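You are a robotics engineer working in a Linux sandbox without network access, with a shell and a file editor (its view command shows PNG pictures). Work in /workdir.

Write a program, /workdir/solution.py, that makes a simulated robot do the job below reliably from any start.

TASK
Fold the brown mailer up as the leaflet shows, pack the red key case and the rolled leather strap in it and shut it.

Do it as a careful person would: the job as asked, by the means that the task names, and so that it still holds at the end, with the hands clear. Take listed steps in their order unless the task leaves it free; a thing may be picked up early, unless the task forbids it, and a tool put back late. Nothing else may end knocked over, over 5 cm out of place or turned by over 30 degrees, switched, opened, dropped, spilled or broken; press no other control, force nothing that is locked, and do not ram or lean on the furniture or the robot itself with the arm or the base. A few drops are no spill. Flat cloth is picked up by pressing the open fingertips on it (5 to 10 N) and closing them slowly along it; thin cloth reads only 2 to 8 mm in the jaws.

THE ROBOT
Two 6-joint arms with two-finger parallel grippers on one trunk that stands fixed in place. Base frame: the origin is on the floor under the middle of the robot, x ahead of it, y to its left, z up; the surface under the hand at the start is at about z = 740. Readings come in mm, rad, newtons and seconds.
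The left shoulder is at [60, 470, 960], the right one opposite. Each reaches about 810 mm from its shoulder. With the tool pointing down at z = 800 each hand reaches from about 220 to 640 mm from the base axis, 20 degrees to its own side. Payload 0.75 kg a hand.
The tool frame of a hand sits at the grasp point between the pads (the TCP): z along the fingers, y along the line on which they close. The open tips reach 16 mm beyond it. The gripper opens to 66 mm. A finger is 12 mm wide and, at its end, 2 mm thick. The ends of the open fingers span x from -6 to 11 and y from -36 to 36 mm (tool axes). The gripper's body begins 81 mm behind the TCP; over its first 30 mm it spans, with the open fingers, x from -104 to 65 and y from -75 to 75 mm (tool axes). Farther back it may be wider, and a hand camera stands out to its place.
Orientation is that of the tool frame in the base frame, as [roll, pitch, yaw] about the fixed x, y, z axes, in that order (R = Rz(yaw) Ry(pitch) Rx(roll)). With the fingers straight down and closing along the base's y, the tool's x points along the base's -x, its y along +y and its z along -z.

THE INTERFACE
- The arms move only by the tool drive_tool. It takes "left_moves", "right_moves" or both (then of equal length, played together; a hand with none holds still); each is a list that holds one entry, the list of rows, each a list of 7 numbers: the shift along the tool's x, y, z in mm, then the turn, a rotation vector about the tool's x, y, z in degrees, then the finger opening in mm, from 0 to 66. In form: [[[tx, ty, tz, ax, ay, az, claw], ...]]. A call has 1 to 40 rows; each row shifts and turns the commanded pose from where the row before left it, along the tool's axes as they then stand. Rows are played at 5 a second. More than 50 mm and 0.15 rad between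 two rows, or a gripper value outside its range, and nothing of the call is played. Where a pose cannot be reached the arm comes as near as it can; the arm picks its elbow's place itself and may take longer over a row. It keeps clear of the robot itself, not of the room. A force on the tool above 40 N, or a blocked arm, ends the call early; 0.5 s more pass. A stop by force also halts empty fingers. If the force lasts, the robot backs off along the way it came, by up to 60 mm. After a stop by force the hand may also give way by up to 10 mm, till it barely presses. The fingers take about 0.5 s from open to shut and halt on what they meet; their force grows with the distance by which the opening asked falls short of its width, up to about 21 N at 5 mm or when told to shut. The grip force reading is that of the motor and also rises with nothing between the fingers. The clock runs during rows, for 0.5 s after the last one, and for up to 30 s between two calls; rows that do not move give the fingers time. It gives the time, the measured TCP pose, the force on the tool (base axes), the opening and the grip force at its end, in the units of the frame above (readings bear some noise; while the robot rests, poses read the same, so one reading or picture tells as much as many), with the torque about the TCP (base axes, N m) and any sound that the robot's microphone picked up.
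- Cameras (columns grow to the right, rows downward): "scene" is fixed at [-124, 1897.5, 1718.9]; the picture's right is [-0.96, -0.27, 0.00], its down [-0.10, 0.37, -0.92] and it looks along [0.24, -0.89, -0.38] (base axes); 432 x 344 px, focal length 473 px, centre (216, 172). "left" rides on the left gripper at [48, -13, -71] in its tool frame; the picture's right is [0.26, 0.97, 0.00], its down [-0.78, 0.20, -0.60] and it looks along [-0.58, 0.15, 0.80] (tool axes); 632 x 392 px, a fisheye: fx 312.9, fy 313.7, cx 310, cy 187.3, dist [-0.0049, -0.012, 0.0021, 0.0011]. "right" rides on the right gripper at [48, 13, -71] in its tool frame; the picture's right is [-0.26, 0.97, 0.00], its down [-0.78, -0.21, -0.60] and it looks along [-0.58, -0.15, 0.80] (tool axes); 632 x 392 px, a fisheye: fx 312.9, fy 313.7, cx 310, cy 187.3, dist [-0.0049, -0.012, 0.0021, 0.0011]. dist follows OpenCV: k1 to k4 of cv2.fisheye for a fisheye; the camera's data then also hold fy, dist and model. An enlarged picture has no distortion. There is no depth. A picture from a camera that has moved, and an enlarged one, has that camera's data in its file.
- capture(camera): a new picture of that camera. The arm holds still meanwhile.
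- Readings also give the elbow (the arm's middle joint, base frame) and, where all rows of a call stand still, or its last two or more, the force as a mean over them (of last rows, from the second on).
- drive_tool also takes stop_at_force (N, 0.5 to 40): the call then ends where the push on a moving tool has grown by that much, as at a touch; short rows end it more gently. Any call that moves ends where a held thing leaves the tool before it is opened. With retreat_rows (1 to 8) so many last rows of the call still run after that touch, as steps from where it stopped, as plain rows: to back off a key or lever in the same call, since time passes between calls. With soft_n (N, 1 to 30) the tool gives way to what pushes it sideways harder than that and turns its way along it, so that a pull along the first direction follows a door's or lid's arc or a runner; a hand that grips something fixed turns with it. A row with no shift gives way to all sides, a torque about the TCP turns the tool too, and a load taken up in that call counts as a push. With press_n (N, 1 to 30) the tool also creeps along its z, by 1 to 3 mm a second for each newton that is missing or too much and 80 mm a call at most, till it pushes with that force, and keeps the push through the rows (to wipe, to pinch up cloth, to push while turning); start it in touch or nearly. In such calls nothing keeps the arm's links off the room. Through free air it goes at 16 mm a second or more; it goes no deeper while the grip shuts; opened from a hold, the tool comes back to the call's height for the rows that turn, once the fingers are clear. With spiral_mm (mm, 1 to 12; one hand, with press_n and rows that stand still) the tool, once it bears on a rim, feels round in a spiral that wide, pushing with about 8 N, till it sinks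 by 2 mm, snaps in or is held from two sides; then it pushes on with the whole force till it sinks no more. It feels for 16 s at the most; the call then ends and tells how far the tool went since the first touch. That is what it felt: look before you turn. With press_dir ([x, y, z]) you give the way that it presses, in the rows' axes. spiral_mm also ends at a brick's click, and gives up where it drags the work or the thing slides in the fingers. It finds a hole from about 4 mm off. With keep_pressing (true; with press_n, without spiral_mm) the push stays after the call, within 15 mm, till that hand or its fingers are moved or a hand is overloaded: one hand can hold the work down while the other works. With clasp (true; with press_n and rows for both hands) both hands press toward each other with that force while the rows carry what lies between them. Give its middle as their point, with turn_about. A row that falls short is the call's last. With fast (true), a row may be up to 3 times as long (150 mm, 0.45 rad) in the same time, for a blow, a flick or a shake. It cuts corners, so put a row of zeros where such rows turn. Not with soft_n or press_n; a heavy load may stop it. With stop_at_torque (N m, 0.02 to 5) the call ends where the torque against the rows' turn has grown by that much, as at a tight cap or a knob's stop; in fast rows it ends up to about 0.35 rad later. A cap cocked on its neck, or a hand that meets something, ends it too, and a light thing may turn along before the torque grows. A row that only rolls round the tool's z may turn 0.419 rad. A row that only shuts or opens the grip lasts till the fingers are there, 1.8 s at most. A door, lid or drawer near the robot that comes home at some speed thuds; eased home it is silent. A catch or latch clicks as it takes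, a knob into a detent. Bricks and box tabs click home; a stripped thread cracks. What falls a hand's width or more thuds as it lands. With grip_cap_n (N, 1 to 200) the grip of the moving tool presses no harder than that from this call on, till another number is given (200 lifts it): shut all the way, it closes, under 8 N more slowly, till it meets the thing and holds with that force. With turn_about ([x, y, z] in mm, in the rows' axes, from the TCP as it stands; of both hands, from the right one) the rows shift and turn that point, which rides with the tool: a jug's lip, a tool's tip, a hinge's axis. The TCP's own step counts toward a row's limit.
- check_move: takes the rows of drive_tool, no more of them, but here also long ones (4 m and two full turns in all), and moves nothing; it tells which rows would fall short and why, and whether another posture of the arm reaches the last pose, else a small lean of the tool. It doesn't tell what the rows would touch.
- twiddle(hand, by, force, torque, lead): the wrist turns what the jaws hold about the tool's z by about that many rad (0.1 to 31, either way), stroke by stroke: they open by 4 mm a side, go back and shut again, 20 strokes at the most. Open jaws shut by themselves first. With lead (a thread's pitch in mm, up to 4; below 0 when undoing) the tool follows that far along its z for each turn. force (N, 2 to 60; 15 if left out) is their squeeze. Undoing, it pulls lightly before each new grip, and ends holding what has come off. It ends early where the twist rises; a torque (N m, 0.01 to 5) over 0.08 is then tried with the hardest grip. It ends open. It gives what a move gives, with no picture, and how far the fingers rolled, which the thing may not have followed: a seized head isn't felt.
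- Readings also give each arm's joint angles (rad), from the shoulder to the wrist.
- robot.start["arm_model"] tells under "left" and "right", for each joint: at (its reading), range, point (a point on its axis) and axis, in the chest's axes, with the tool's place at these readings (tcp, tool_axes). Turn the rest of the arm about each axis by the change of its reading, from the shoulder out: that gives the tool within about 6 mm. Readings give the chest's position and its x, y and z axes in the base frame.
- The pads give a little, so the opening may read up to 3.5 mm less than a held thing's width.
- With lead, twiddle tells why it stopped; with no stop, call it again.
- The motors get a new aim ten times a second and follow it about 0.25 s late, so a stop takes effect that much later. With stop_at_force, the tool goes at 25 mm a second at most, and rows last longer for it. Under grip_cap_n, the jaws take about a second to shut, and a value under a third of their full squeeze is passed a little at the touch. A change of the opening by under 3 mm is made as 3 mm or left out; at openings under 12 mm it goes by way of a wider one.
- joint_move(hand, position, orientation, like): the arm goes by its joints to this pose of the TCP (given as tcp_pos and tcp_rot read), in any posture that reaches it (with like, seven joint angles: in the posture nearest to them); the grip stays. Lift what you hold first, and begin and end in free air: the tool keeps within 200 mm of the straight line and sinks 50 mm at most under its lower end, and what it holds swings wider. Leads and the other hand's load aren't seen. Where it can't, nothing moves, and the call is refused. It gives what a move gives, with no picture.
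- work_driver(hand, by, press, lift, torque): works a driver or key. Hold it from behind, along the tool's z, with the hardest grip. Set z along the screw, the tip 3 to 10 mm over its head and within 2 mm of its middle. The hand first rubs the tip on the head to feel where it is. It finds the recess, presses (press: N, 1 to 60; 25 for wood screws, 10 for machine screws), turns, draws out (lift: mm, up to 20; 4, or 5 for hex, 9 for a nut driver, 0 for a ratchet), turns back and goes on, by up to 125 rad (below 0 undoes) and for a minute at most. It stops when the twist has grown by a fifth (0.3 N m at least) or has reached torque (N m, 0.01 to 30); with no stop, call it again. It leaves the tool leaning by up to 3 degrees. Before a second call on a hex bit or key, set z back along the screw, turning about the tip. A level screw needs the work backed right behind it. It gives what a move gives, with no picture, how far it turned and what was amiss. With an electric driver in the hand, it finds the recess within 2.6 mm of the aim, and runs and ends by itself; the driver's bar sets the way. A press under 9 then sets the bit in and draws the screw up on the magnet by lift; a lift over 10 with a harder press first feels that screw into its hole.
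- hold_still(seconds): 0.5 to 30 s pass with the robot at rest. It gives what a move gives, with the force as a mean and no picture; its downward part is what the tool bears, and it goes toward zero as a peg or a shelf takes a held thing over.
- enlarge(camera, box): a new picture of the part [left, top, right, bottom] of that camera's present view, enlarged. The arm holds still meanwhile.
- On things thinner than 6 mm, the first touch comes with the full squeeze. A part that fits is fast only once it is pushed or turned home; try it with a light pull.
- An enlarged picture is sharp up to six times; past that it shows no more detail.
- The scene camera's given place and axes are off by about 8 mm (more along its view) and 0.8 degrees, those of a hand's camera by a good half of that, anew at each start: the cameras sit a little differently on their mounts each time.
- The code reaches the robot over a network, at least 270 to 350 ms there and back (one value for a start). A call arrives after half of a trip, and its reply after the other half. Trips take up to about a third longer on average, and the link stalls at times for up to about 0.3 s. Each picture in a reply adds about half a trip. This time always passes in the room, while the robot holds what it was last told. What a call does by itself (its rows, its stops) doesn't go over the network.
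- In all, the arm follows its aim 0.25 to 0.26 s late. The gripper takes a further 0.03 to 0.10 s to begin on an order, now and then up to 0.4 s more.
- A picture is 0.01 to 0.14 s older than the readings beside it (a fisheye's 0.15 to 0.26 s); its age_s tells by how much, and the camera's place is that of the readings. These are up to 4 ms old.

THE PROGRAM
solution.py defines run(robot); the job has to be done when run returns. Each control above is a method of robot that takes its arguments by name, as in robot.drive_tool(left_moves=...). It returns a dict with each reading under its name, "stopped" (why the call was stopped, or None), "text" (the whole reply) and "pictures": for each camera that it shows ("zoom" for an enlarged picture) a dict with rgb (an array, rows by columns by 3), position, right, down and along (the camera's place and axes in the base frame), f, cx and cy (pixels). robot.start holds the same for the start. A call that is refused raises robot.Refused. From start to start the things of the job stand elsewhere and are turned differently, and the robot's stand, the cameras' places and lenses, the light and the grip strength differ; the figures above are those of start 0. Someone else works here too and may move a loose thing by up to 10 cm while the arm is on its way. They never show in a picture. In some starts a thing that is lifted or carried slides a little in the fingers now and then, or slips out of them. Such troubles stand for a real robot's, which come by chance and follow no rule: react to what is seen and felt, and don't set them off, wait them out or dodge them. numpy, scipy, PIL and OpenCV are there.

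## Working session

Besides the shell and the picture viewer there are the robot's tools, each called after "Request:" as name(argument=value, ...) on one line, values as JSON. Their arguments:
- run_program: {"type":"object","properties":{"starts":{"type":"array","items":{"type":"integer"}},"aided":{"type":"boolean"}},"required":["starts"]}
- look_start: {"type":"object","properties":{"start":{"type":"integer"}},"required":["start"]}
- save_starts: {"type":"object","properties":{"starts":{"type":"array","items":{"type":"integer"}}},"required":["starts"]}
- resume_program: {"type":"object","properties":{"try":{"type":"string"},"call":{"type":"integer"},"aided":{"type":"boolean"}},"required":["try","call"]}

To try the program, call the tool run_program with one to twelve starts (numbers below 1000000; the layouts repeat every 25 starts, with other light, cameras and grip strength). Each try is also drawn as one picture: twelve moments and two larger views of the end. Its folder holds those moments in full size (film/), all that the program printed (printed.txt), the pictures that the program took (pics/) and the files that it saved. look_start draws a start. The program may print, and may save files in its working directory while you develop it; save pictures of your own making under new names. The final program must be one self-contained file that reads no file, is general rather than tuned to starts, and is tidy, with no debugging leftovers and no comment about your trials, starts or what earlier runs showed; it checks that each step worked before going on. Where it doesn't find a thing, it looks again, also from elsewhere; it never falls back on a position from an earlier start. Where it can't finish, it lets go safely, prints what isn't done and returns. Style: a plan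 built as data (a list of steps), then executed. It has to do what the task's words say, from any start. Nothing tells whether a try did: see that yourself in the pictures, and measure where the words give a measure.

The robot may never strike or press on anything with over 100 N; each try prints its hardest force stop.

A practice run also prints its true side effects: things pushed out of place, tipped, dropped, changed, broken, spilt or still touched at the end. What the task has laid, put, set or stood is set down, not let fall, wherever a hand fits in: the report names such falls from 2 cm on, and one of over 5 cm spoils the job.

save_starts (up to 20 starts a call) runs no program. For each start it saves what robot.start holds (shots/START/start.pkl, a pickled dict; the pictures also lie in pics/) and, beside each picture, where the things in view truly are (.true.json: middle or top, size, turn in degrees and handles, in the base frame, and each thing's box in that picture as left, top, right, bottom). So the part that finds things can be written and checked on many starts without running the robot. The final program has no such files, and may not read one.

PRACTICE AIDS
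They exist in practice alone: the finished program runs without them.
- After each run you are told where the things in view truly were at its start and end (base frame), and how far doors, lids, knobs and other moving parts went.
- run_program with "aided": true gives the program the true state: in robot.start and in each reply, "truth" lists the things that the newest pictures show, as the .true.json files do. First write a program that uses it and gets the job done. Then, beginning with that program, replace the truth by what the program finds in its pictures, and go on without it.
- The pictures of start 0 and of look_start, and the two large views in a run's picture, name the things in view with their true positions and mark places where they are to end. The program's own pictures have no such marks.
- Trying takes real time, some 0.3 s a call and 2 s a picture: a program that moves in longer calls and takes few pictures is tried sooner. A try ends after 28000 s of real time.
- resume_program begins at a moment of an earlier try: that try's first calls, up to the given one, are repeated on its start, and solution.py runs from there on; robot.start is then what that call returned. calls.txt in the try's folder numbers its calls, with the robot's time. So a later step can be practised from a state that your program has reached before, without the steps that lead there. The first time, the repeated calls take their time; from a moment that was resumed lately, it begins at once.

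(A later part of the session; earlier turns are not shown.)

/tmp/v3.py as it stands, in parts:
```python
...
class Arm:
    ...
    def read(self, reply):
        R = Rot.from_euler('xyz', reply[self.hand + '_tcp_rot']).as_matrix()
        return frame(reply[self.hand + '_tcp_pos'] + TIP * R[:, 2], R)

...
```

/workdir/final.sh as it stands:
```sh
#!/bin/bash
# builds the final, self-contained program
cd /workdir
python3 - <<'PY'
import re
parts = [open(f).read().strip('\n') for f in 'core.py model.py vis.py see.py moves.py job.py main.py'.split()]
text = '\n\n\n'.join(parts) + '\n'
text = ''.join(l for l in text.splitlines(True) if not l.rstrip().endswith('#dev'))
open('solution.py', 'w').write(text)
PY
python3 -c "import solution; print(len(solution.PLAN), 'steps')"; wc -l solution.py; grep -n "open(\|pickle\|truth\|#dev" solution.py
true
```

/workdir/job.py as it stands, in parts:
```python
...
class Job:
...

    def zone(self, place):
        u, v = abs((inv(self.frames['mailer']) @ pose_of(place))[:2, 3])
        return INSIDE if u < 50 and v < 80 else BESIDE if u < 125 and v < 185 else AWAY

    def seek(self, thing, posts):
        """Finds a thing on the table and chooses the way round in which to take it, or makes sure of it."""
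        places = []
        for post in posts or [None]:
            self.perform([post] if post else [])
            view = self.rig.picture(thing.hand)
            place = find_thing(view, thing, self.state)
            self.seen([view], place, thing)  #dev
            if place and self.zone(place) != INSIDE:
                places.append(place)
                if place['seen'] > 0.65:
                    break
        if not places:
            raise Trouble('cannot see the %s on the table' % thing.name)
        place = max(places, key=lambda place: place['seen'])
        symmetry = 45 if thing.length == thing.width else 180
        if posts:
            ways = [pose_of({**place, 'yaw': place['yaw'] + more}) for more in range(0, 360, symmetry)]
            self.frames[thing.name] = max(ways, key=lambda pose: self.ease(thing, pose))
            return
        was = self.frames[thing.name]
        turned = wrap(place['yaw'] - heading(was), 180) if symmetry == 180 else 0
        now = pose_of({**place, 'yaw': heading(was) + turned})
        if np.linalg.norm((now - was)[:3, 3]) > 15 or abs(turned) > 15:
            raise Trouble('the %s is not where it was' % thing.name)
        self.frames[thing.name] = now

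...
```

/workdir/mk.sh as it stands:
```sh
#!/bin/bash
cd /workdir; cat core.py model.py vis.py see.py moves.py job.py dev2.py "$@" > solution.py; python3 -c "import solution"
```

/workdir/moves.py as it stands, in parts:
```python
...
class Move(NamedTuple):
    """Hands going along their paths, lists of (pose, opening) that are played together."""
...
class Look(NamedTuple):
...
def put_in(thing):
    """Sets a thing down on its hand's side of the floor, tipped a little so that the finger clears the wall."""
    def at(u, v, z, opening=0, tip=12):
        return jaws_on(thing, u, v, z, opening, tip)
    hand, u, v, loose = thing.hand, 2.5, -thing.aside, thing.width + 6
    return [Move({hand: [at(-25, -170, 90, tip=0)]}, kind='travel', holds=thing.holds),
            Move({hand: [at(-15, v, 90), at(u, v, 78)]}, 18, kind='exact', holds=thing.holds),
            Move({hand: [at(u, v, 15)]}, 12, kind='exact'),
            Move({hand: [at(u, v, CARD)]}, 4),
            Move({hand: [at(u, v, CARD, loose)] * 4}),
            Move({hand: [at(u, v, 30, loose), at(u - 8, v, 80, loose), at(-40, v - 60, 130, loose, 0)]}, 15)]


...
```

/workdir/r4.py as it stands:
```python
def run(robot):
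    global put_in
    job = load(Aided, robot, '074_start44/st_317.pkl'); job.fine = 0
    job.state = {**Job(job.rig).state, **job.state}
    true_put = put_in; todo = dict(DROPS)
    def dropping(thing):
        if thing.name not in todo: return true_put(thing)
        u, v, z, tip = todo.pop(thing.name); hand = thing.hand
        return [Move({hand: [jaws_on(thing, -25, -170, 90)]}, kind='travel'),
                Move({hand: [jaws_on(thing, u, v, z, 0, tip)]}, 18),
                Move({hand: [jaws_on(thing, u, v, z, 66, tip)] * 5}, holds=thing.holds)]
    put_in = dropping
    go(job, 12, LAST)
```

Request:
resume_program(try="074_start44", call=317, aided=true)

```text
start 44: the program ran to its end; ended at 956 s after 99 calls; force stops 0; side effects: none; picture: runs/081_start44/film.png
truly, at the start (base frame, mm): brown mailer middle [385.0, -118.0, 741.0], turned -116.0 degrees; red key case middle [390.0, -359.0, 748.0], turned 15.0 degrees; brown mailer inside top [389.0, -120.0, 743.0], turned -116.0 degrees; rolled leather strap middle [370.0, 283.0, 751.0], turned -90.0 degrees; brown mailer left front ear middle [356.0, 16.0, 741.0], turned to -0.0 degrees (shut 90.0, open 0.0); brown mailer left outer wall middle [437.0, -10.0, 741.0], turned to -0.0 degrees (shut 90.0, open 0.0); brown mailer left wall top middle [452.0, 21.0, 741.0], turned to 0.0 degrees (shut 90.0, open 0.0); brown mailer left inner wall middle [467.0, 52.0, 741.0], turned to 0.0 degrees (shut 90.0, open 0.0); brown mailer front wall middle [308.0, -81.0, 741.0], turned to 0.0 degrees (shut 90.0, open 0.0); brown mailer right inner wall middle [303.0, -289.0, 741.0], turned to 0.0 degrees (shut 90.0, open 0.0); brown mailer left back ear middle [508.0, -57.0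, 741.0], turned to 0.0 degrees (shut 90.0, open 0.0); brown mailer right wall top middle [318.0, -258.0, 741.0], turned to 0.0 degrees (shut 90.0, open 0.0); brown mailer right back ear middle [414.0, -253.0, 741.0], turned to 0.0 degrees (shut 90.0, open 0.0); brown mailer right outer wall middle [333.0, -226.0, 741.0], turned to -0.0 degrees (shut 90.0, open 0.0); brown mailer right lid wing middle [495.0, -282.0, 741.0], turned to 0.0 degrees (shut 90.0, open 0.0); brown mailer back wall middle [462.0, -155.0, 741.0], turned to -0.0 degrees (shut 90.0, open 0.0)
truly, at the end (base frame, mm): brown mailer middle [380.0, -16.0, 741.0], turned -91.0 degrees; red key case middle [384.0, -50.0, 751.0], turned 179.0 degrees; brown mailer inside top [384.0, -16.0, 743.0], turned -91.0 degrees; rolled leather strap middle [386.0, 15.0, 754.0], turned -152.0 degrees; brown mailer left lid wing middle [437.0, 83.0, 857.0], turned to 1.4 degrees (shut 90.0, open 0.0); brown mailer right lid wing middle [434.0, -117.0, 857.0], turned to 0.7 degrees (shut 90.0, open 0.0); brown mailer left wall top middle [381.0, 69.0, 804.0], turned to 92.4 degrees (shut 90.0, open 0.0); brown mailer right wall top middle [379.0, -102.0, 804.0], turned to 93.5 degrees (shut 90.0, open 0.0); brown mailer left outer wall middle [381.0, 72.0, 773.0], turned to 89.6 degrees (shut 90.0, open 0.0); brown mailer right outer wall middle [379.0, -105.0, 773.0], turned to 89.6 degrees (shut 90.0, open 0.0); brown mailer left inner wall middle [381.0, 65.0, 773.0], turned to 86.9 degrees (shut 90.0, open 0.0); brown mailer right inner wall middle [379.0, -98.0, 773.0], turned to 85.8 degrees (shut 90.0, open 0.0); brown mailer tuck flap middle [438.0, -17.0, 937.0], turned to -0.0 degrees (shut 90.0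, open 0.0); brown mailer front wall middle [326.0, -16.0, 773.0], turned to 89.3 degrees (shut 90.0, open 0.0); brown mailer lid middle [436.0, -17.0, 857.0], turned to -0.7 degrees (shut 90.0, open 0.0); brown mailer back wall middle [434.0, -17.0, 773.0], turned to 89.4 degrees (shut 90.0, open 0.0)
truly, parts that move: brown mailer left front ear turns from 90 (shut) to 0 (open) degrees: -0 at the start, -0 to 89.5 on the way, 89.5 at the end; brown mailer left outer wall turns from 90 (shut) to 0 (open) degrees: -0 at the start, -0 to 89.6 on the way, 89.6 at the end; brown mailer left wall top turns from 90 (shut) to 0 (open) degrees: 0 at the start, 0 to 92.5 on the way, 92.4 at the end; brown mailer left inner wall turns from 90 (shut) to 0 (open) degrees: 0 at the start, 0 to 86.9 on the way, 86.9 at the end; brown mailer front wall turns from 90 (shut) to 0 (open) degrees: 0 at the start, 0 to 89.3 on the way, 89.3 at the end; brown mailer right inner wall turns from 90 (shut) to 0 (open) degrees: 0 at the start, 0 to 85.8 on the way, 85.8 at the end; brown mailer left back ear turns from 90 (shut) to 0 (open) degrees: 0 at the start, 0 to 89.5 on the way, 89.5 at the end; brown mailer right wall top turns from 90 (shut) to 0 (open) degrees: 0 at the start, 0 to 93.6 on the way, 93.5 at the end
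pack the key case: the right jaws read 65.9 mm
  let go at s12 330
  after s12 {'key case': 1}
pack the key case: not done yet
pack the leather strap: the left jaws read 65.9 mm
  let go at s13 380
  after s13 {'leather strap': 1}
pack the leather strap: not done yet
all done 955
```

```bash
cd /workdir; grep -v "SEE cover" runs/081_start44/log.txt | sed -n 11,120p | cut -c1-140 | grep -v "0t  |l.*|r"
```

```text
[328 768s] s12 8t  case(360 -187 98)y180t0 |r e(0 -1 0) F(6 7 -3) w45.1
[329 769s] s12 9p  case(365 -135 98)y-180t0 |r e(1 -1 0) F(-6 -7 0) w45.1
[330 772s] s12 10p  case(365 -135 8)y179t0 |r e(1 -1 1) F(-4 -7 1) w65.9
  LET GO
[331 774s] let go 
[334 779s] look 
  BAD {'key case': 1}
== 12 draw the key case off the mailer (call 334)
[335 783s] s12 0t  |r e(0 0 2) F(-6 -4 1) w30.1
[336 785s] s12 1e  |r e(-1 1 0) F(-5 -5 4) w30.1
[337 788s] s12 2p box(380 -16 0)y-1t0  case(368 -130 8)y179t0 |r e(3 4 8) F(-6 -7 14) w30.1
[338 792s] s12 3p  case(368 -232 8)y178t0 |r e(3 7 8) F(5 5 1) w30.1
[339 793s] s12 4p  case(366 -237 8)y178t0 |r e(-1 -1 0) F(3 1 -6) w30.1
[340 795s] s12 5p  |r e(1 -1 2) F(0 1 -6) w30.1
[343 797s] look 
[344 802s] s12 0t  |r e(-1 0 2) F(-6 -3 -3) w65.9
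  SEEK key case {'x': 370, 'y': -232, 'yaw': 0, 'seen': 0.88} true (array([ 368.5, -233. ,  748. ]), 178.0)
[346 809s] s12 1t  |r e(-1 -2 1) F(-2 -1 4) w65.9
  SEEK key case {'x': 368, 'y': -233, 'yaw': -1, 'seen': 0.88} true (array([ 368.5, -233. ,  748. ]), 178.0)
[348 812s] s12 3e  |r e(0 1 1) F(1 2 4) w65.9
  SEEK key case {'x': 367, 'y': -233, 'yaw': -1, 'seen': 0.88} true (array([ 368.5, -233. ,  748. ]), 178.0)
[350 815s] s12 5p  |r e(0 -1 1) F(2 2 4) w65.9
[351 817s] s12 6p  |r e(0 0 1) F(2 2 5) w45.1
[352 819s] s12 7p  case(366 -235 48)y178t0 |r e(1 0 1) F(2 1 -6) w45.1
[353 821s] s12 8t  case(355 -185 99)y179t0 |r e(0 -1 2) F(1 0 -7) w45.1
[357 828s] s12 9e  case(385 -51 89)y179t12 |r e(0 -1 0) F(4 7 -5) w45.1
[361 834s] s12 10e  case(384 -49 28)y179t11 |r e(-1 1 2) F(1 1 -6) w45.1
[362 835s] s12 11p  case(384 -48 19)y179t11 |r e(0 2 4) F(-4 -6 4) w45.1
[363 837s] s12 12p  case(384 -49 11)y179t0 |r e(0 3 4) F(0 1 1) w52.2
[364 841s] s12 13p  |r e(0 1 3) F(6 10 -2) w52.2
[367 845s] look 
== 13 pack the leather strap (call 367)
[368 851s] s13 0t  |l e(1 3 1) F(-6 3 -2) w65.9
  SEEK leather strap {'x': 369, 'y': 288, 'yaw': 21, 'seen': 0.73} true (array([372.5, 287. , 751. ]), -90.0)
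[370 858s] s13 1t  |l e(2 2 2) F(2 -2 4) w65.9
  SEEK leather strap {'x': 370, 'y': 288, 'yaw': 51, 'seen': 0.64} true (array([372.5, 287. , 751. ]), -90.0)
[373 861s] s13 3e  |l e(1 1 0) F(0 0 2) w65.9
  SEEK leather strap {'x': 369, 'y': 287, 'yaw': 40, 'seen': 0.64} true (array([372.5, 287. , 751. ]), -90.0)
[375 864s] s13 5p  |l e(0 2 2) F(2 -2 4) w65.9
[376 866s] s13 6p  |l e(0 2 1) F(2 0 6) w54.2
[377 868s] s13 7p  strap(370 283 50)y-90t0 |l e(0 1 1) F(-1 1 -6) w54.2
[378 870s] s13 8t  strap(355 154 101)y-112t0 |l e(-2 0 1) F(-4 6 0) w54.2
[379 872s] s13 9p  strap(371 89 100)y-112t0 |l e(-1 1 1) F(-5 9 0) w54.2
[380 874s] s13 10p  strap(371 129 11)y110t180 |l e(-1 0 1) F(-5 8 1) w65.9
  LET GO
[381 877s] let go 
[384 882s] look 
  BAD {'leather strap': 1}
== 13 draw the leather strap off the mailer (call 384)
[385 886s] s13 0t  |l e(-2 3 1) F(-7 4 1) w30.1
[386 888s] s13 1e  |l e(0 1 1) F(-5 5 2) w30.1
[387 890s] s13 2p  strap(375 124 11)y110t180 |l e(4 -2 8) F(-6 8 15) w29.9
[388 894s] s13 3p  strap(375 223 11)y110t180 |l e(4 -8 9) F(4 -6 3) w29.9
[389 896s] s13 4p  strap(374 229 11)y111t180 |l e(1 0 2) F(5 -4 -5) w30.1
[390 898s] s13 5p  |l e(0 1 2) F(-1 0 -6) w30.1
[393 900s] look 
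[394 906s] s13 0t  |l e(1 0 2) F(-6 2 -3) w65.9
  SEEK leather strap {'x': 373, 'y': 234, 'yaw': 82, 'seen': 0.71} true (array([376.5, 233. , 751. ]), 111.0)
[396 911s] s13 1t  |l e(0 0 1) F(-6 3 2) w65.9
  SEEK leather strap {'x': 374, 'y': 234, 'yaw': 10, 'seen': 0.66} true (array([376.5, 233. , 751. ]), 111.0)
[401 918s] s13 3e  |l e(1 0 -1) F(7 -3 -1) w65.9
  SEEK leather strap {'x': 374, 'y': 235, 'yaw': 61, 'seen': 0.66} true (array([376.5, 233. , 751. ]), 111.0)
[403 920s] s13 5p  |l e(-1 2 0) F(1 -1 4) w65.9
[404 922s] s13 6p  |l e(0 2 0) F(2 -1 3) w54.2
[405 924s] s13 7p  strap(376 229 51)y112t180 |l e(2 2 -1) F(-1 1 -7) w54.2
[407 936s] s13 8t  strap(360 154 101)y-151t179 |l e(-1 0 -1) F(0 -1 -6) w54.2
[409 940s] s13 9e  strap(386 13 94)y-152t168 |l e(1 0 -1) F(-8 16 -1) w54.2
[410 943s] s13 10e  strap(386 13 32)y-152t168 |l e(1 0 -1) F(2 -2 2) w54.2
[411 944s] s13 11p  strap(386 13 19)y-152t168 |l e(1 0 -1) F(0 -1 3) w54.2
[412 946s] s13 12p  strap(386 14 14)y-151t180 |l e(0 2 -4) F(5 -6 1) w60.3
[413 950s] s13 13p  |l e(1 -1 3) F(6 -10 -1) w60.3
[416 955s] look 
```

```bash
cd /workdir && python3 - <<'EOF'
def sub(f, a, b, n=1):
    t = open(f).read(); assert t.count(a) == n, (f, a, t.count(a)); open(f, 'w').write(t.replace(a, b))
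sub('moves.py', "Move({hand: [at(u, v, 15)]}, 12, kind='exact'),", "Move({hand: [at(u, v, 15)]}, 12, kind='exact', holds=thing.holds),")
sub('r4.py', "todo = dict(DROPS)", "todo = {k: list(v) for k, v in DROPS.items()}")
sub('r4.py', "if thing.name not in todo: return true_put(thing)", "if not todo.get(thing.name): return true_put(thing)")
sub('r4.py', "todo.pop(thing.name)", "todo[thing.name].pop(0)")
EOF
cat > sc.py <<'EOF'
DROPS = {'key case': [(-18, -95, 88, 2), (5, -192, 60, 0)], 'leather strap': [(-18, -93, 88, 2), (-70, -150, 70, 0)]}; LAST = 13
EOF
./mk.sh sc.py r4.py
```

```text
(no output)
```

Request:
resume_program(try="074_start44", call=317, aided=true)

```text
start 44: the program ran to its end; ended at 1059 s after 142 calls; force stops 0; side effects: none; picture: runs/082_start44/film.png
truly, at the start (base frame, mm): brown mailer middle [385.0, -118.0, 741.0], turned -116.0 degrees; red key case middle [390.0, -359.0, 748.0], turned 15.0 degrees; brown mailer inside top [389.0, -120.0, 743.0], turned -116.0 degrees; rolled leather strap middle [370.0, 283.0, 751.0], turned -90.0 degrees; brown mailer left front ear middle [356.0, 16.0, 741.0], turned to -0.0 degrees (shut 90.0, open 0.0); brown mailer left outer wall middle [437.0, -10.0, 741.0], turned to -0.0 degrees (shut 90.0, open 0.0); brown mailer left wall top middle [452.0, 21.0, 741.0], turned to 0.0 degrees (shut 90.0, open 0.0); brown mailer left inner wall middle [467.0, 52.0, 741.0], turned to 0.0 degrees (shut 90.0, open 0.0); brown mailer front wall middle [308.0, -81.0, 741.0], turned to 0.0 degrees (shut 90.0, open 0.0); brown mailer right inner wall middle [303.0, -289.0, 741.0], turned to 0.0 degrees (shut 90.0, open 0.0); brown mailer left back ear middle [508.0,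 -57.0, 741.0], turned to 0.0 degrees (shut 90.0, open 0.0); brown mailer right wall top middle [318.0, -258.0, 741.0], turned to 0.0 degrees (shut 90.0, open 0.0); brown mailer right back ear middle [414.0, -253.0, 741.0], turned to 0.0 degrees (shut 90.0, open 0.0); brown mailer right outer wall middle [333.0, -226.0, 741.0], turned to -0.0 degrees (shut 90.0, open 0.0); brown mailer right lid wing middle [495.0, -282.0, 741.0], turned to 0.0 degrees (shut 90.0, open 0.0); brown mailer back wall middle [462.0, -155.0, 741.0], turned to -0.0 degrees (shut 90.0, open 0.0)
truly, at the end (base frame, mm): brown mailer middle [380.0, -18.0, 741.0], turned -90.0 degrees; red key case middle [386.0, -53.0, 751.0], turned 180.0 degrees; brown mailer inside top [384.0, -18.0, 743.0], turned -90.0 degrees; rolled leather strap middle [384.0, 14.0, 754.0], turned -171.0 degrees; brown mailer right lid wing middle [434.0, -118.0, 857.0], turned to 0.7 degrees (shut 90.0, open 0.0); brown mailer left lid wing middle [435.0, 82.0, 857.0], turned to 1.4 degrees (shut 90.0, open 0.0); brown mailer right wall top middle [379.0, -103.0, 804.0], turned to 93.5 degrees (shut 90.0, open 0.0); brown mailer left wall top middle [380.0, 68.0, 804.0], turned to 92.5 degrees (shut 90.0, open 0.0); brown mailer right outer wall middle [379.0, -106.0, 773.0], turned to 89.6 degrees (shut 90.0, open 0.0); brown mailer left outer wall middle [380.0, 71.0, 773.0], turned to 89.6 degrees (shut 90.0, open 0.0); brown mailer right inner wall middle [379.0, -99.0, 773.0], turned to 85.8 degrees (shut 90.0, open 0.0); brown mailer left inner wall middle [380.0, 64.0, 773.0], turned to 86.9 degrees (shut 90.0, open 0.0); brown mailer tuck flap middle [437.0, -18.0, 937.0], turned to -0.0 degrees (shut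 90.0, open 0.0); brown mailer front wall middle [325.0, -17.0, 773.0], turned to 89.3 degrees (shut 90.0, open 0.0); brown mailer lid middle [435.0, -18.0, 857.0], turned to -0.7 degrees (shut 90.0, open 0.0); brown mailer back wall middle [434.0, -18.0, 773.0], turned to 89.5 degrees (shut 90.0, open 0.0)
truly, parts that move: brown mailer left front ear turns from 90 (shut) to 0 (open) degrees: -0 at the start, -0 to 89.5 on the way, 89.5 at the end; brown mailer left outer wall turns from 90 (shut) to 0 (open) degrees: -0 at the start, -0 to 89.6 on the way, 89.6 at the end; brown mailer left wall top turns from 90 (shut) to 0 (open) degrees: 0 at the start, 0 to 92.5 on the way, 92.5 at the end; brown mailer left inner wall turns from 90 (shut) to 0 (open) degrees: 0 at the start, 0 to 86.9 on the way, 86.9 at the end; brown mailer front wall turns from 90 (shut) to 0 (open) degrees: 0 at the start, 0 to 89.3 on the way, 89.3 at the end; brown mailer right inner wall turns from 90 (shut) to 0 (open) degrees: 0 at the start, 0 to 85.8 on the way, 85.8 at the end; brown mailer left back ear turns from 90 (shut) to 0 (open) degrees: 0 at the start, 0 to 89.5 on the way, 89.5 at the end; brown mailer right wall top turns from 90 (shut) to 0 (open) degrees: 0 at the start, 0 to 93.6 on the way, 93.5 at the end
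pack the key case: the right jaws read 65.9 mm
  let go at s12 330
  after s12 {'key case': 0}
pack the key case: not done yet
pack the key case: the right jaws read 65.9 mm
  let go at s12 353
  after s12 {'key case': 0}
pack the key case: not done yet
pack the leather strap: the left jaws read 65.4 mm
  let go at s13 395
  after s13 {'leather strap': 1}
pack the leather strap: not done yet
pack the leather strap: the left jaws read 65.9 mm
  let go at s13 425
  after s13 {'leather strap': 1}
pack the leather strap: not done yet
all done 1058
```

```bash
cd /workdir; grep -E "==|10p|SEEK|BAD|TEXT|GAVE|s1[23] [23]p" runs/082_start44/log.txt | cut -c1-140
```

```text
== 12 pack the key case (call 317)
  SEEK key case {'x': 396, 'y': -355, 'yaw': 14, 'seen': 0.89} true (array([ 392.5, -355. ,  748. ]), 15.0)
  SEEK key case {'x': 395, 'y': -354, 'yaw': 16, 'seen': 0.89} true (array([ 392.5, -355. ,  748. ]), 15.0)
  SEEK key case {'x': 395, 'y': -355, 'yaw': 15, 'seen': 0.89} true (array([ 392.5, -355. ,  748. ]), 15.0)
[330 772s] s12 10p  case(384 -204 8)y169t180 |r e(1 0 0) F(-1 -2 1) w65.9
  BAD {'key case': 0}
  SEEK key case {'x': 389, 'y': -197, 'yaw': 170, 'seen': 0.29} true (array([ 386.5, -200. ,  748. ]), 169.0)
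  SEEK key case None true (array([ 386.5, -200. ,  748. ]), 169.0)
  SEEK key case None true (array([ 386.5, -200. ,  748. ]), 169.0)
  SEEK key case {'x': 388, 'y': -198, 'yaw': 171, 'seen': 0.92} true (array([ 386.5, -200. ,  748. ]), 169.0)
  SEEK key case {'x': 386, 'y': -200, 'yaw': 171, 'seen': 0.91} true (array([ 386.5, -200. ,  748. ]), 169.0)
  SEEK key case {'x': 385, 'y': -199, 'yaw': 170, 'seen': 0.9} true (array([ 386.5, -200. ,  748. ]), 169.0)
[353 819s] s12 10p  case(385 -208 8)y-178t180 |r e(0 0 -3) F(1 1 2) w65.9
  BAD {'key case': 0}
  SEEK key case {'x': 390, 'y': -200, 'yaw': 3, 'seen': 0.62} true (array([ 387.5, -204. ,  748. ]), -178.0)
  SEEK key case None true (array([ 387.5, -204. ,  748. ]), -178.0)
  SEEK key case {'x': 385, 'y': -209, 'yaw': 15, 'seen': 0.26} true (array([ 387.5, -204. ,  748. ]), -178.0)
  SEEK key case {'x': 390, 'y': -203, 'yaw': 3, 'seen': 0.91} true (array([ 387.5, -204. ,  748. ]), -178.0)
  SEEK key case {'x': 387, 'y': -203, 'yaw': 4, 'seen': 0.91} true (array([ 387.5, -204. ,  748. ]), -178.0)
  SEEK key case {'x': 386, 'y': -203, 'yaw': 2, 'seen': 0.9} true (array([ 387.5, -204. ,  748. ]), -178.0)
== 13 pack the leather strap (call 381)
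  SEEK leather strap {'x': 369, 'y': 288, 'yaw': 50, 'seen': 0.7} true (array([372.5, 287. , 751. ]), -90.0)
  SEEK leather strap {'x': 369, 'y': 288, 'yaw': 80, 'seen': 0.65} true (array([372.5, 287. , 751. ]), -90.0)
  SEEK leather strap {'x': 369, 'y': 288, 'yaw': 40, 'seen': 0.65} true (array([372.5, 287. , 751. ]), -90.0)
[395 914s] s13 10p  strap(364 127 11)y-10t180 |l e(-3 -3 0) F(-4 9 1) w65.4
  BAD {'leather strap': 1}
== 13 draw the leather strap off the mailer (call 399)
[405 934s] s13 2p  strap(369 121 11)y-10t180 |l e(2 -1 9) F(-6 8 14) w29.4
[406 938s] s13 3p  strap(370 222 11)y-10t179 |l e(3 -7 9) F(5 -6 4) w29.4
  SEEK leather strap {'x': 369, 'y': 233, 'yaw': 11, 'seen': 0.68} true (array([370.5, 232. , 751. ]), -9.0)
  SEEK leather strap {'x': 369, 'y': 233, 'yaw': 79, 'seen': 0.65} true (array([370.5, 232. , 751. ]), -9.0)
  SEEK leather strap {'x': 368, 'y': 233, 'yaw': 20, 'seen': 0.65} true (array([370.5, 232. , 751. ]), -9.0)
[425 982s] s13 10p  strap(311 133 11)y69t180 |l e(-2 0 0) F(0 -1 2) w65.9
  BAD {'leather strap': 1}
== 13 draw the leather strap off the mailer (call 429)
[433 999s] s13 2p  strap(315 126 11)y70t180 |l e(4 -2 8) F(-6 9 17) w29.9
[434 1003s] s13 3p  strap(316 227 11)y70t180 |l e(4 -7 8) F(3 -6 4) w30.1
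  SEEK leather strap {'x': 313, 'y': 239, 'yaw': 62, 'seen': 0.73} true (array([316.5, 238. , 751. ]), 71.0)
  SEEK leather strap {'x': 314, 'y': 239, 'yaw': 50, 'seen': 0.67} true (array([316.5, 238. , 751. ]), 71.0)
  SEEK leather strap {'x': 313, 'y': 239, 'yaw': 50, 'seen': 0.67} true (array([316.5, 238. , 751. ]), 71.0)
```

```bash
cd /workdir && sed -i "s/place\['seen'\] > 0.65/place['seen'] > 0.6/" job.py && python3 - <<'EOF'
def sub(f, a, b, n=1):
    t = open(f).read(); assert t.count(a) == n, (f, a, t.count(a)); open(f, 'w').write(t.replace(a, b))
sub('job.py', '''    def zone(self, place):
''', '''    def zone(self, place):
        """Whether a place is within the mailer's walls, too close to them for the jaws, or away from them."""
''')
sub('job.py', '''        """Finds a thing on the table and chooses the way round in which to take it, or makes sure of it."""''',
'''        """Finds a thing on the table, from post after post until it shows well, and chooses the way round in which to
        take it; or makes sure of it."""''')
EOF
./final.sh; awk 'length>120' solution.py; diff old/final_v3.py solution.py; cp solution.py old/final_v4.py; python3 -m pyflakes solution.py 2>&1 | head
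```

```text
19 steps
1483 solution.py
821c821,822
<     """Where a thing lies on the table or on the mailer's floor, as x, y and yaw; None if the view doesn't show it."""
---
>     """Where a thing lies on the table or on the mailer's floor, as x, y and yaw, and how much of it is seen; None if
>     the view doesn't show it."""
832c833,834
<     if sizes.max() < 0.25 * thing.length * thing.width:
---
>     seen = sizes.max() / (thing.length * thing.width)
>     if seen < 0.25:
847c849
<     return state if sight.cover(parts(state)) > 0.5 else None
---
>     return {**state, 'seen': seen} if sight.cover(parts(state)) > 0.5 else None
1097a1100,1108
> def draw_off(thing):
>     """Fingertips press on a thing that lies too close by the mailer for the jaws, and draw it away."""
>     def tips(out, z):
>         return {thing.hand: [stop((0, -out, thing.height + z), aim(70, 28), 30)]}
>     moves = [Move(tips(60, 120), kind='travel'), Move(tips(15, 35), kind='exact'), Move(tips(4, -4), 6),
>              Move(tips(110, -4), 8), Move(tips(110, 15), 8), Move(tips(110, 120))]
>     return [move._replace(on='stray') for move in moves]
> 
> 
1111c1122
<             Move({hand: [at(u, v, 15)]}, 12, kind='exact'),
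---
>             Move({hand: [at(u, v, 15)]}, 12, kind='exact', holds=thing.holds),
1208,1209c1219,1220
< # The state holds the mailer's place, the angles of its creases, the clicks heard at each side's tabs, and whether
< # each thing lies inside.
---
> # The state holds the mailer's place, the angles of its creases, the clicks heard at each side's tabs, and where
> # each thing lies.
1216c1227
<     needs: 'Step' = None           # what has to hold before each try
---
>     needs: list = ()               # the steps whose results have to hold before each try
1224a1236
> AWAY, BESIDE, INSIDE = range(3)    # where a thing lies with regard to the mailer
1240c1252
<                   needs=square(x), tries=5) for hand, ear in ears.items()]
---
>                   needs=[square(x)], tries=5) for hand, ear in ears.items()]
1242c1254
<                          {wall: (66, 100), **dict.fromkeys(ears.values(), ANY)}, 432, square(x))]
---
>                          {wall: (66, 100), **dict.fromkeys(ears.values(), ANY)}, 432, [square(x)])]
1248c1260
<                 dict.fromkeys(ears.values(), (80, 110)), 425, square(425))
---
>                 dict.fromkeys(ears.values(), (80, 110)), 425, [square(425)])
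1257c1269
<                 {**stands, hand + ' clicks': ANY}, needs=NEAR, tries=4, mishap=sprung)
---
>                 {**stands, hand + ' clicks': ANY}, needs=[NEAR], tries=4, mishap=sprung)
1263,1264c1275,1278
<     return Step('pack the ' + thing.name, lambda s: pick_up(thing) + put_in(thing), {thing.name: (1, 1)},
<                 needs=NEAR, tries=6)
---
>     clear = Step('draw the %s off the mailer' % thing.name, lambda s: draw_off(thing), {thing.name: (AWAY, AWAY)},
>                  tries=4)
>     return Step('pack the ' + thing.name, lambda s: pick_up(thing) + put_in(thing), {thing.name: (INSIDE, INSIDE)},
>                 needs=[clear, NEAR], tries=6)
1275c1289,1290
<         Step('crease the flap', lambda s: crease_flap('left', s['back'], s['flap']), {'flap': (46, 78)}, needs=NEAR),
---
>         Step('crease the flap', lambda s: crease_flap('left', s['back'], s['flap']), {'flap': (46, 78)},
>              needs=[NEAR]),
1281c1296
<              needs=TUCK, mishap=AJAR)]
---
>              needs=[TUCK], mishap=AJAR)]
1303c1318
<         self.state = dict.fromkeys([*CREASES, 'left clicks', 'right clicks', CASE.name, STRAP.name], 0)
---
>         self.state = {**dict.fromkeys([*CREASES, 'left clicks', 'right clicks'], 0), CASE.name: AWAY, STRAP.name: AWAY}
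1316,1317c1331,1333
<             if step.needs and not self.meets(step.needs):
<                 self.do(step.needs)
---
>             for need in step.needs:
>                 if not self.meets(need):
>                     self.do(need)
1384c1400
<                 state[thing.name] = int(any(self.inside(find_thing(view, thing, state)) for view in views))
---
>                 self.locate(thing, views)
1386,1391c1402,1413
<     def inside(self, place):
<         """Whether a thing was found within the mailer's walls."""
<         if not place:
<             return False
<         u, v, _ = (inv(self.frames['mailer']) @ pose_of(place))[:3, 3]
<         return abs(u) < 50 and abs(v) < 80
---
>     def locate(self, thing, views):
>         """Takes note of where a thing lies with regard to the mailer."""
>         places = [place for view in views if (place := find_thing(view, thing, self.state))]
>         self.state[thing.name] = max(map(self.zone, places), default=AWAY)
>         if self.state[thing.name] == BESIDE:
>             place = max(places, key=lambda place: (self.zone(place), place['seen']))
>             self.frames['stray'] = pose_of({**place, 'yaw': 0})
> 
>     def zone(self, place):
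>         """Whether a place is within the mailer's walls, too close to them for the jaws, or away from them."""
>         u, v = abs((inv(self.frames['mailer']) @ pose_of(place))[:2, 3])
>         return INSIDE if u < 50 and v < 80 else BESIDE if u < 125 and v < 185 else AWAY
1394c1416,1418
<         """Finds a thing on the table and chooses the way round in which to take it, or makes sure of it."""
---
>         """Finds a thing on the table, from post after post until it shows well, and chooses the way round in which to
>         take it; or makes sure of it."""
>         places = []
1399,1401c1423,1427
<             if place and not self.inside(place):
<                 break
<         else:
---
>             if place and self.zone(place) != INSIDE:
>                 places.append(place)
>                 if place['seen'] > 0.6:
>                     break
>         if not places:
1402a1429
>         place = max(places, key=lambda place: place['seen'])
python3.13: No module named pyflakes
```

Request:
run_program(starts=[5000,6126,17252,28378,39504,140630,251756,362882,474008,585134,696260,807386])

```text
start 5000: the program ran to its end; ended at 1010 s after 455 calls; force stops 0; side effects: none; picture: runs/083_start5000/film.png
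truly, at the start (base frame, mm): brown mailer middle [321.0, -48.0, 741.0], turned -89.0 degrees; red key case middle [351.0, -379.0, 748.0], turned 94.0 degrees; brown mailer inside top [325.0, -48.0, 743.0], turned -89.0 degrees; rolled leather strap middle [370.0, 283.0, 751.0], turned -90.0 degrees; brown mailer left wall top middle [318.0, 107.0, 741.0], turned to 0.0 degrees (shut 90.0, open 0.0); brown mailer left inner wall middle [317.0, 141.0, 741.0], turned to 0.0 degrees (shut 90.0, open 0.0); brown mailer left outer wall middle [318.0, 72.0, 741.0], turned to -0.0 degrees (shut 90.0, open 0.0); brown mailer left back ear middle [403.0, 62.0, 741.0], turned to 0.0 degrees (shut 90.0, open 0.0); brown mailer left front ear middle [234.0, 59.0, 741.0], turned to -0.0 degrees (shut 90.0, open 0.0); brown mailer right inner wall middle [324.0, -237.0, 741.0], turned to 0.0 degrees (shut 90.0, open 0.0); brown mailer left lid wing middle [488.0, 55.0, 741.0], turned to 0.0 degrees (shut 90.0, open 0.0); brown mailer right back ear middle [407.0, -155.0, 741.0], turned to 0.0 degrees (shut 90.0, open 0.0); brown mailer back wall middle [406.0, -47.0, 741.0], turned to -0.0 degrees (shut 90.0, open 0.0); brown mailer right wall top middle [323.0, -203.0, 741.0], turned to 0.0 degrees (shut 90.0, open 0.0); brown mailer right lid wing middle [492.0, -145.0, 741.0], turned to 0.0 degrees (shut 90.0, open 0.0); brown mailer front wall middle [235.0, -50.0, 741.0], turned to 0.0 degrees (shut 90.0, open 0.0)
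truly, at the end (base frame, mm): brown mailer right wall top middle [369.0, -102.0, 804.0], turned to 93.3 degrees (shut 90.0, open 0.0); brown mailer left wall top middle [378.0, 69.0, 804.0], turned to 92.5 degrees (shut 90.0, open 0.0); brown mailer right outer wall middle [369.0, -105.0, 773.0], turned to 89.6 degrees (shut 90.0, open 0.0); brown mailer right lid wing middle [370.0, -92.0, 779.0], turned to 92.5 degrees (shut 90.0, open 0.0); brown mailer right inner wall middle [369.0, -98.0, 773.0], turned to 86.1 degrees (shut 90.0, open 0.0); brown mailer left outer wall middle [378.0, 72.0, 773.0], turned to 89.6 degrees (shut 90.0, open 0.0); brown mailer left lid wing middle [378.0, 59.0, 779.0], turned to 92.5 degrees (shut 90.0, open 0.0); brown mailer left inner wall middle [377.0, 65.0, 773.0], turned to 86.9 degrees (shut 90.0, open 0.0); brown mailer lid middle [373.0, -17.0, 802.0], turned to 91.4 degrees (shut 90.0, open 0.0); brown mailer front wall middle [319.0, -14.0, 773.0], turned to 89.2 degrees (shut 90.0, open 0.0)
truly, parts that move: brown mailer left wall top turns from 90 (shut) to 0 (open) degrees: 0 at the start, 0 to 94.3 on the way, 92.5 at the end; brown mailer left inner wall turns from 90 (shut) to 0 (open) degrees: 0 at the start, 0 to 112.8 on the way, 86.9 at the end; brown mailer left outer wall turns from 90 (shut) to 0 (open) degrees: -0 at the start, -0 to 90.5 on the way, 89.6 at the end; brown mailer left back ear turns from 90 (shut) to 0 (open) degrees: 0 at the start, -36.8 to 172 on the way, 89.5 at the end; brown mailer left front ear turns from 90 (shut) to 0 (open) degrees: -0 at the start, -37.2 to 172 on the way, 89.5 at the end; brown mailer right inner wall turns from 90 (shut) to 0 (open) degrees: 0 at the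 start, 0 to 109.6 on the way, 86.1 at the end; brown mailer left lid wing turns from 90 (shut) to 0 (open) degrees: 0 at the start, -11.5 to 172 on the way, 92.5 at the end; brown mailer right back ear turns from 90 (shut) to 0 (open) degrees: 0 at the start, -37.1 to 172 on the way, 89.5 at the end
The mailer is folded, packed and shut.

start 6126: the program ran to its end; ended at 1056 s after 467 calls; force stops 0; side effects: none; picture: runs/083_start6126/film.png
truly, at the start (base frame, mm): brown mailer middle [312.0, -113.0, 741.0], turned -57.0 degrees; red key case middle [307.0, -436.0, 748.0], turned -81.0 degrees; brown mailer inside top [315.0, -111.0, 743.0], turned -57.0 degrees; rolled leather strap middle [320.0, 283.0, 751.0], turned -90.0 degrees; brown mailer right front ear middle [300.0, -250.0, 741.0], turned to -0.0 degrees (shut 90.0, open 0.0); brown mailer right outer wall middle [377.0, -214.0, 741.0], turned to -0.0 degrees (shut 90.0, open 0.0); brown mailer right wall top middle [396.0, -243.0, 741.0], turned to 0.0 degrees (shut 90.0, open 0.0); brown mailer left back ear middle [323.0, 24.0, 741.0], turned to 0.0 degrees (shut 90.0, open 0.0); brown mailer left wall top middle [228.0, 17.0, 741.0], turned to 0.0 degrees (shut 90.0, open 0.0); brown mailer right inner wall middle [415.0, -272.0, 741.0], turned to 0.0 degrees (shut 90.0, open 0.0); brown mailer left outer wall middle [247.0, -12.0, 741.0], turned to -0.0 degrees (shut 90.0, open 0.0); brown mailer left inner wall middle [209.0, 46.0, 741.0], turned to 0.0 degrees (shut 90.0, open 0.0); brown mailer left lid wing middle [400.0, 63.0, 741.0], turned to 0.0 degrees (shut 90.0, open 0.0); brown mailer front wall middle [240.0, -159.0, 741.0], turned to 0.0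 degrees (shut 90.0, open 0.0); brown mailer right back ear middle [442.0, -159.0, 741.0], turned to 0.0 degrees (shut 90.0, open 0.0); brown mailer left front ear middle [182.0, -68.0, 741.0], turned to -0.0 degrees (shut 90.0, open 0.0)
truly, at the end (base frame, mm): brown mailer right wall top middle [373.0, -93.0, 804.0], turned to 93.1 degrees (shut 90.0, open 0.0); brown mailer left wall top middle [376.0, 77.0, 804.0], turned to 92.2 degrees (shut 90.0, open 0.0); brown mailer right outer wall middle [373.0, -97.0, 773.0], turned to 89.6 degrees (shut 90.0, open 0.0); brown mailer left outer wall middle [376.0, 80.0, 773.0], turned to 89.6 degrees (shut 90.0, open 0.0); brown mailer right lid wing middle [375.0, -84.0, 779.0], turned to 93.2 degrees (shut 90.0, open 0.0); brown mailer right inner wall middle [373.0, -90.0, 773.0], turned to 86.2 degrees (shut 90.0, open 0.0); brown mailer left lid wing middle [377.0, 67.0, 779.0], turned to 93.5 degrees (shut 90.0, open 0.0); brown mailer left inner wall middle [376.0, 73.0, 773.0], turned to 87.2 degrees (shut 90.0, open 0.0); brown mailer lid middle [375.0, -8.0, 802.0], turned to 91.4 degrees (shut 90.0, open 0.0); brown mailer front wall middle [320.0, -7.0, 773.0], turned to 89.3 degrees (shut 90.0, open 0.0)
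truly, parts that move: brown mailer right front ear turns from 90 (shut) to 0 (open) degrees: -0 at the start, -36.7 to 172 on the way, 89.5 at the end; brown mailer right outer wall turns from 90 (shut) to 0 (open) degrees: -0 at the start, -0 to 90.5 on the way, 89.6 at the end; brown mailer right wall top turns from 90 (shut) to 0 (open) degrees: 0 at the start, 0 to 99.1 on the way, 93.1 at the end; brown mailer left back ear turns from 90 (shut) to 0 (open) degrees: 0 at the start, -37.3 to 172 on the way, 89.5 at the end; brown mailer left wall top turns from 90 (shut) to 0 (open) degrees: 0 at the start, 0 to 94.2 on the way, 92.2 at the end; brown mailer right inner wall turns from 90 (shut) to 0 (open) degrees: 0 at the start, 0 to 110.6 on the way, 86.2 at the end; brown mailer left outer wall turns from 90 (shut) to 0 (open) degrees: -0 at the start, -0 to 90.5 on the way, 89.6 at the end; brown mailer left inner wall turns from 90 (shut) to 0 (open) degrees: 0 at the start, 0 to 112.6 on the way, 87.2 at the end
pack the key case: the key case is not where it was
pack the key case: not done yet
The mailer is folded, packed and shut.

start 17252: the program ran to its end; ended at 1026 s after 447 calls; force stops 0; side effects: none; picture: runs/083_start17252/film.png
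truly, at the start (base frame, mm): brown mailer middle [348.0, -114.0, 741.0], turned -110.0 degrees; red key case middle [342.0, -438.0, 748.0], turned 87.0 degrees; brown mailer inside top [352.0, -115.0, 743.0], turned -110.0 degrees; rolled leather strap middle [370.0, 283.0, 751.0], turned -90.0 degrees; brown mailer left wall top middle [402.0, 31.0, 741.0], turned to 0.0 degrees (shut 90.0, open 0.0); brown mailer left front ear middle [307.0, 17.0, 741.0], turned to -0.0 degrees (shut 90.0, open 0.0); brown mailer left inner wall middle [414.0, 63.0, 741.0], turned to 0.0 degrees (shut 90.0, open 0.0); brown mailer left outer wall middle [390.0, -1.0, 741.0], turned to -0.0 degrees (shut 90.0, open 0.0); brown mailer right lid wing middle [472.0, -267.0, 741.0], turned to 0.0 degrees (shut 90.0, open 0.0); brown mailer right back ear middle [389.0, -245.0, 741.0], turned to 0.0 degrees (shut 90.0, open 0.0); brown mailer right inner wall middle [282.0, -291.0, 741.0], turned to 0.0 degrees (shut 90.0, open 0.0); brown mailer right wall top middle [294.0, -259.0, 741.0], turned to 0.0 degrees (shut 90.0, open 0.0); brown mailer left back ear middle [465.0, -41.0, 741.0], turned to 0.0 degrees (shut 90.0, open 0.0); brown mailer right outer wall middle [306.0, -226.0, 741.0], turned to -0.0 degrees (shut 90.0, open 0.0); brown mailer front wall middle [268.0, -84.0, 741.0], turned to 0.0 degrees (shut 90.0, open 0.0); brown mailer lid middle [507.0, -173.0, 741.0], turned to -0.0 degrees (shut 90.0, open 0.0)
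truly, at the end (base frame, mm): brown mailer right wall top middle [380.0, -99.0, 804.0], turned to 92.7 degrees (shut 90.0, open 0.0); brown mailer left wall top middle [384.0, 71.0, 804.0], turned to 92.0 degrees (shut 90.0, open 0.0); brown mailer right outer wall middle [379.0, -102.0, 773.0], turned to 89.6 degrees (shut 90.0, open 0.0); brown mailer right lid wing middle [381.0, -89.0, 779.0], turned to 94.0 degrees (shut 90.0, open 0.0); brown mailer right inner wall middle [380.0, -95.0, 773.0], turned to 86.6 degrees (shut 90.0, open 0.0); brown mailer left outer wall middle [384.0, 75.0, 773.0], turned to 89.6 degrees (shut 90.0, open 0.0); brown mailer left lid wing middle [385.0, 62.0, 779.0], turned to 92.4 degrees (shut 90.0, open 0.0); brown mailer left inner wall middle [384.0, 67.0, 773.0], turned to 87.3 degrees (shut 90.0, open 0.0); brown mailer lid middle [382.0, -14.0, 802.0], turned to 91.3 degrees (shut 90.0, open 0.0); brown mailer front wall middle [327.0, -12.0, 773.0], turned to 89.2 degrees (shut 90.0, open 0.0)
truly, parts that move: brown mailer left wall top turns from 90 (shut) to 0 (open) degrees: 0 at the start, 0 to 94.1 on the way, 92 at the end; brown mailer left front ear turns from 90 (shut) to 0 (open) degrees: -0 at the start, -36.5 to 172 on the way, 89.5 at the end; brown mailer left inner wall turns from 90 (shut) to 0 (open) degrees: 0 at the start, 0 to 111.4 on the way, 87.3 at the end; brown mailer left outer wall turns from 90 (shut) to 0 (open) degrees: -0 at the start, -0 to 90.5 on the way, 89.6 at the end; brown mailer right lid wing turns from 90 (shut) to 0 (open) degrees: 0 at the start, -1.4 to 172 on the way, 94 at the end; brown mailer right back ear turns from 90 (shut) to 0 (open) degrees: 0 at the start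, -36.8 to 172 on the way, 89.5 at the end; brown mailer right inner wall turns from 90 (shut) to 0 (open) degrees: 0 at the start, 0 to 107.8 on the way, 86.6 at the end; brown mailer right wall top turns from 90 (shut) to 0 (open) degrees: 0 at the start, 0 to 99.1 on the way, 92.7 at the end
The mailer is folded, packed and shut.

start 28378: the program ran to its end; ended at 1054 s after 463 calls; force stops 0; side effects: none; picture: runs/083_start28378/film.png
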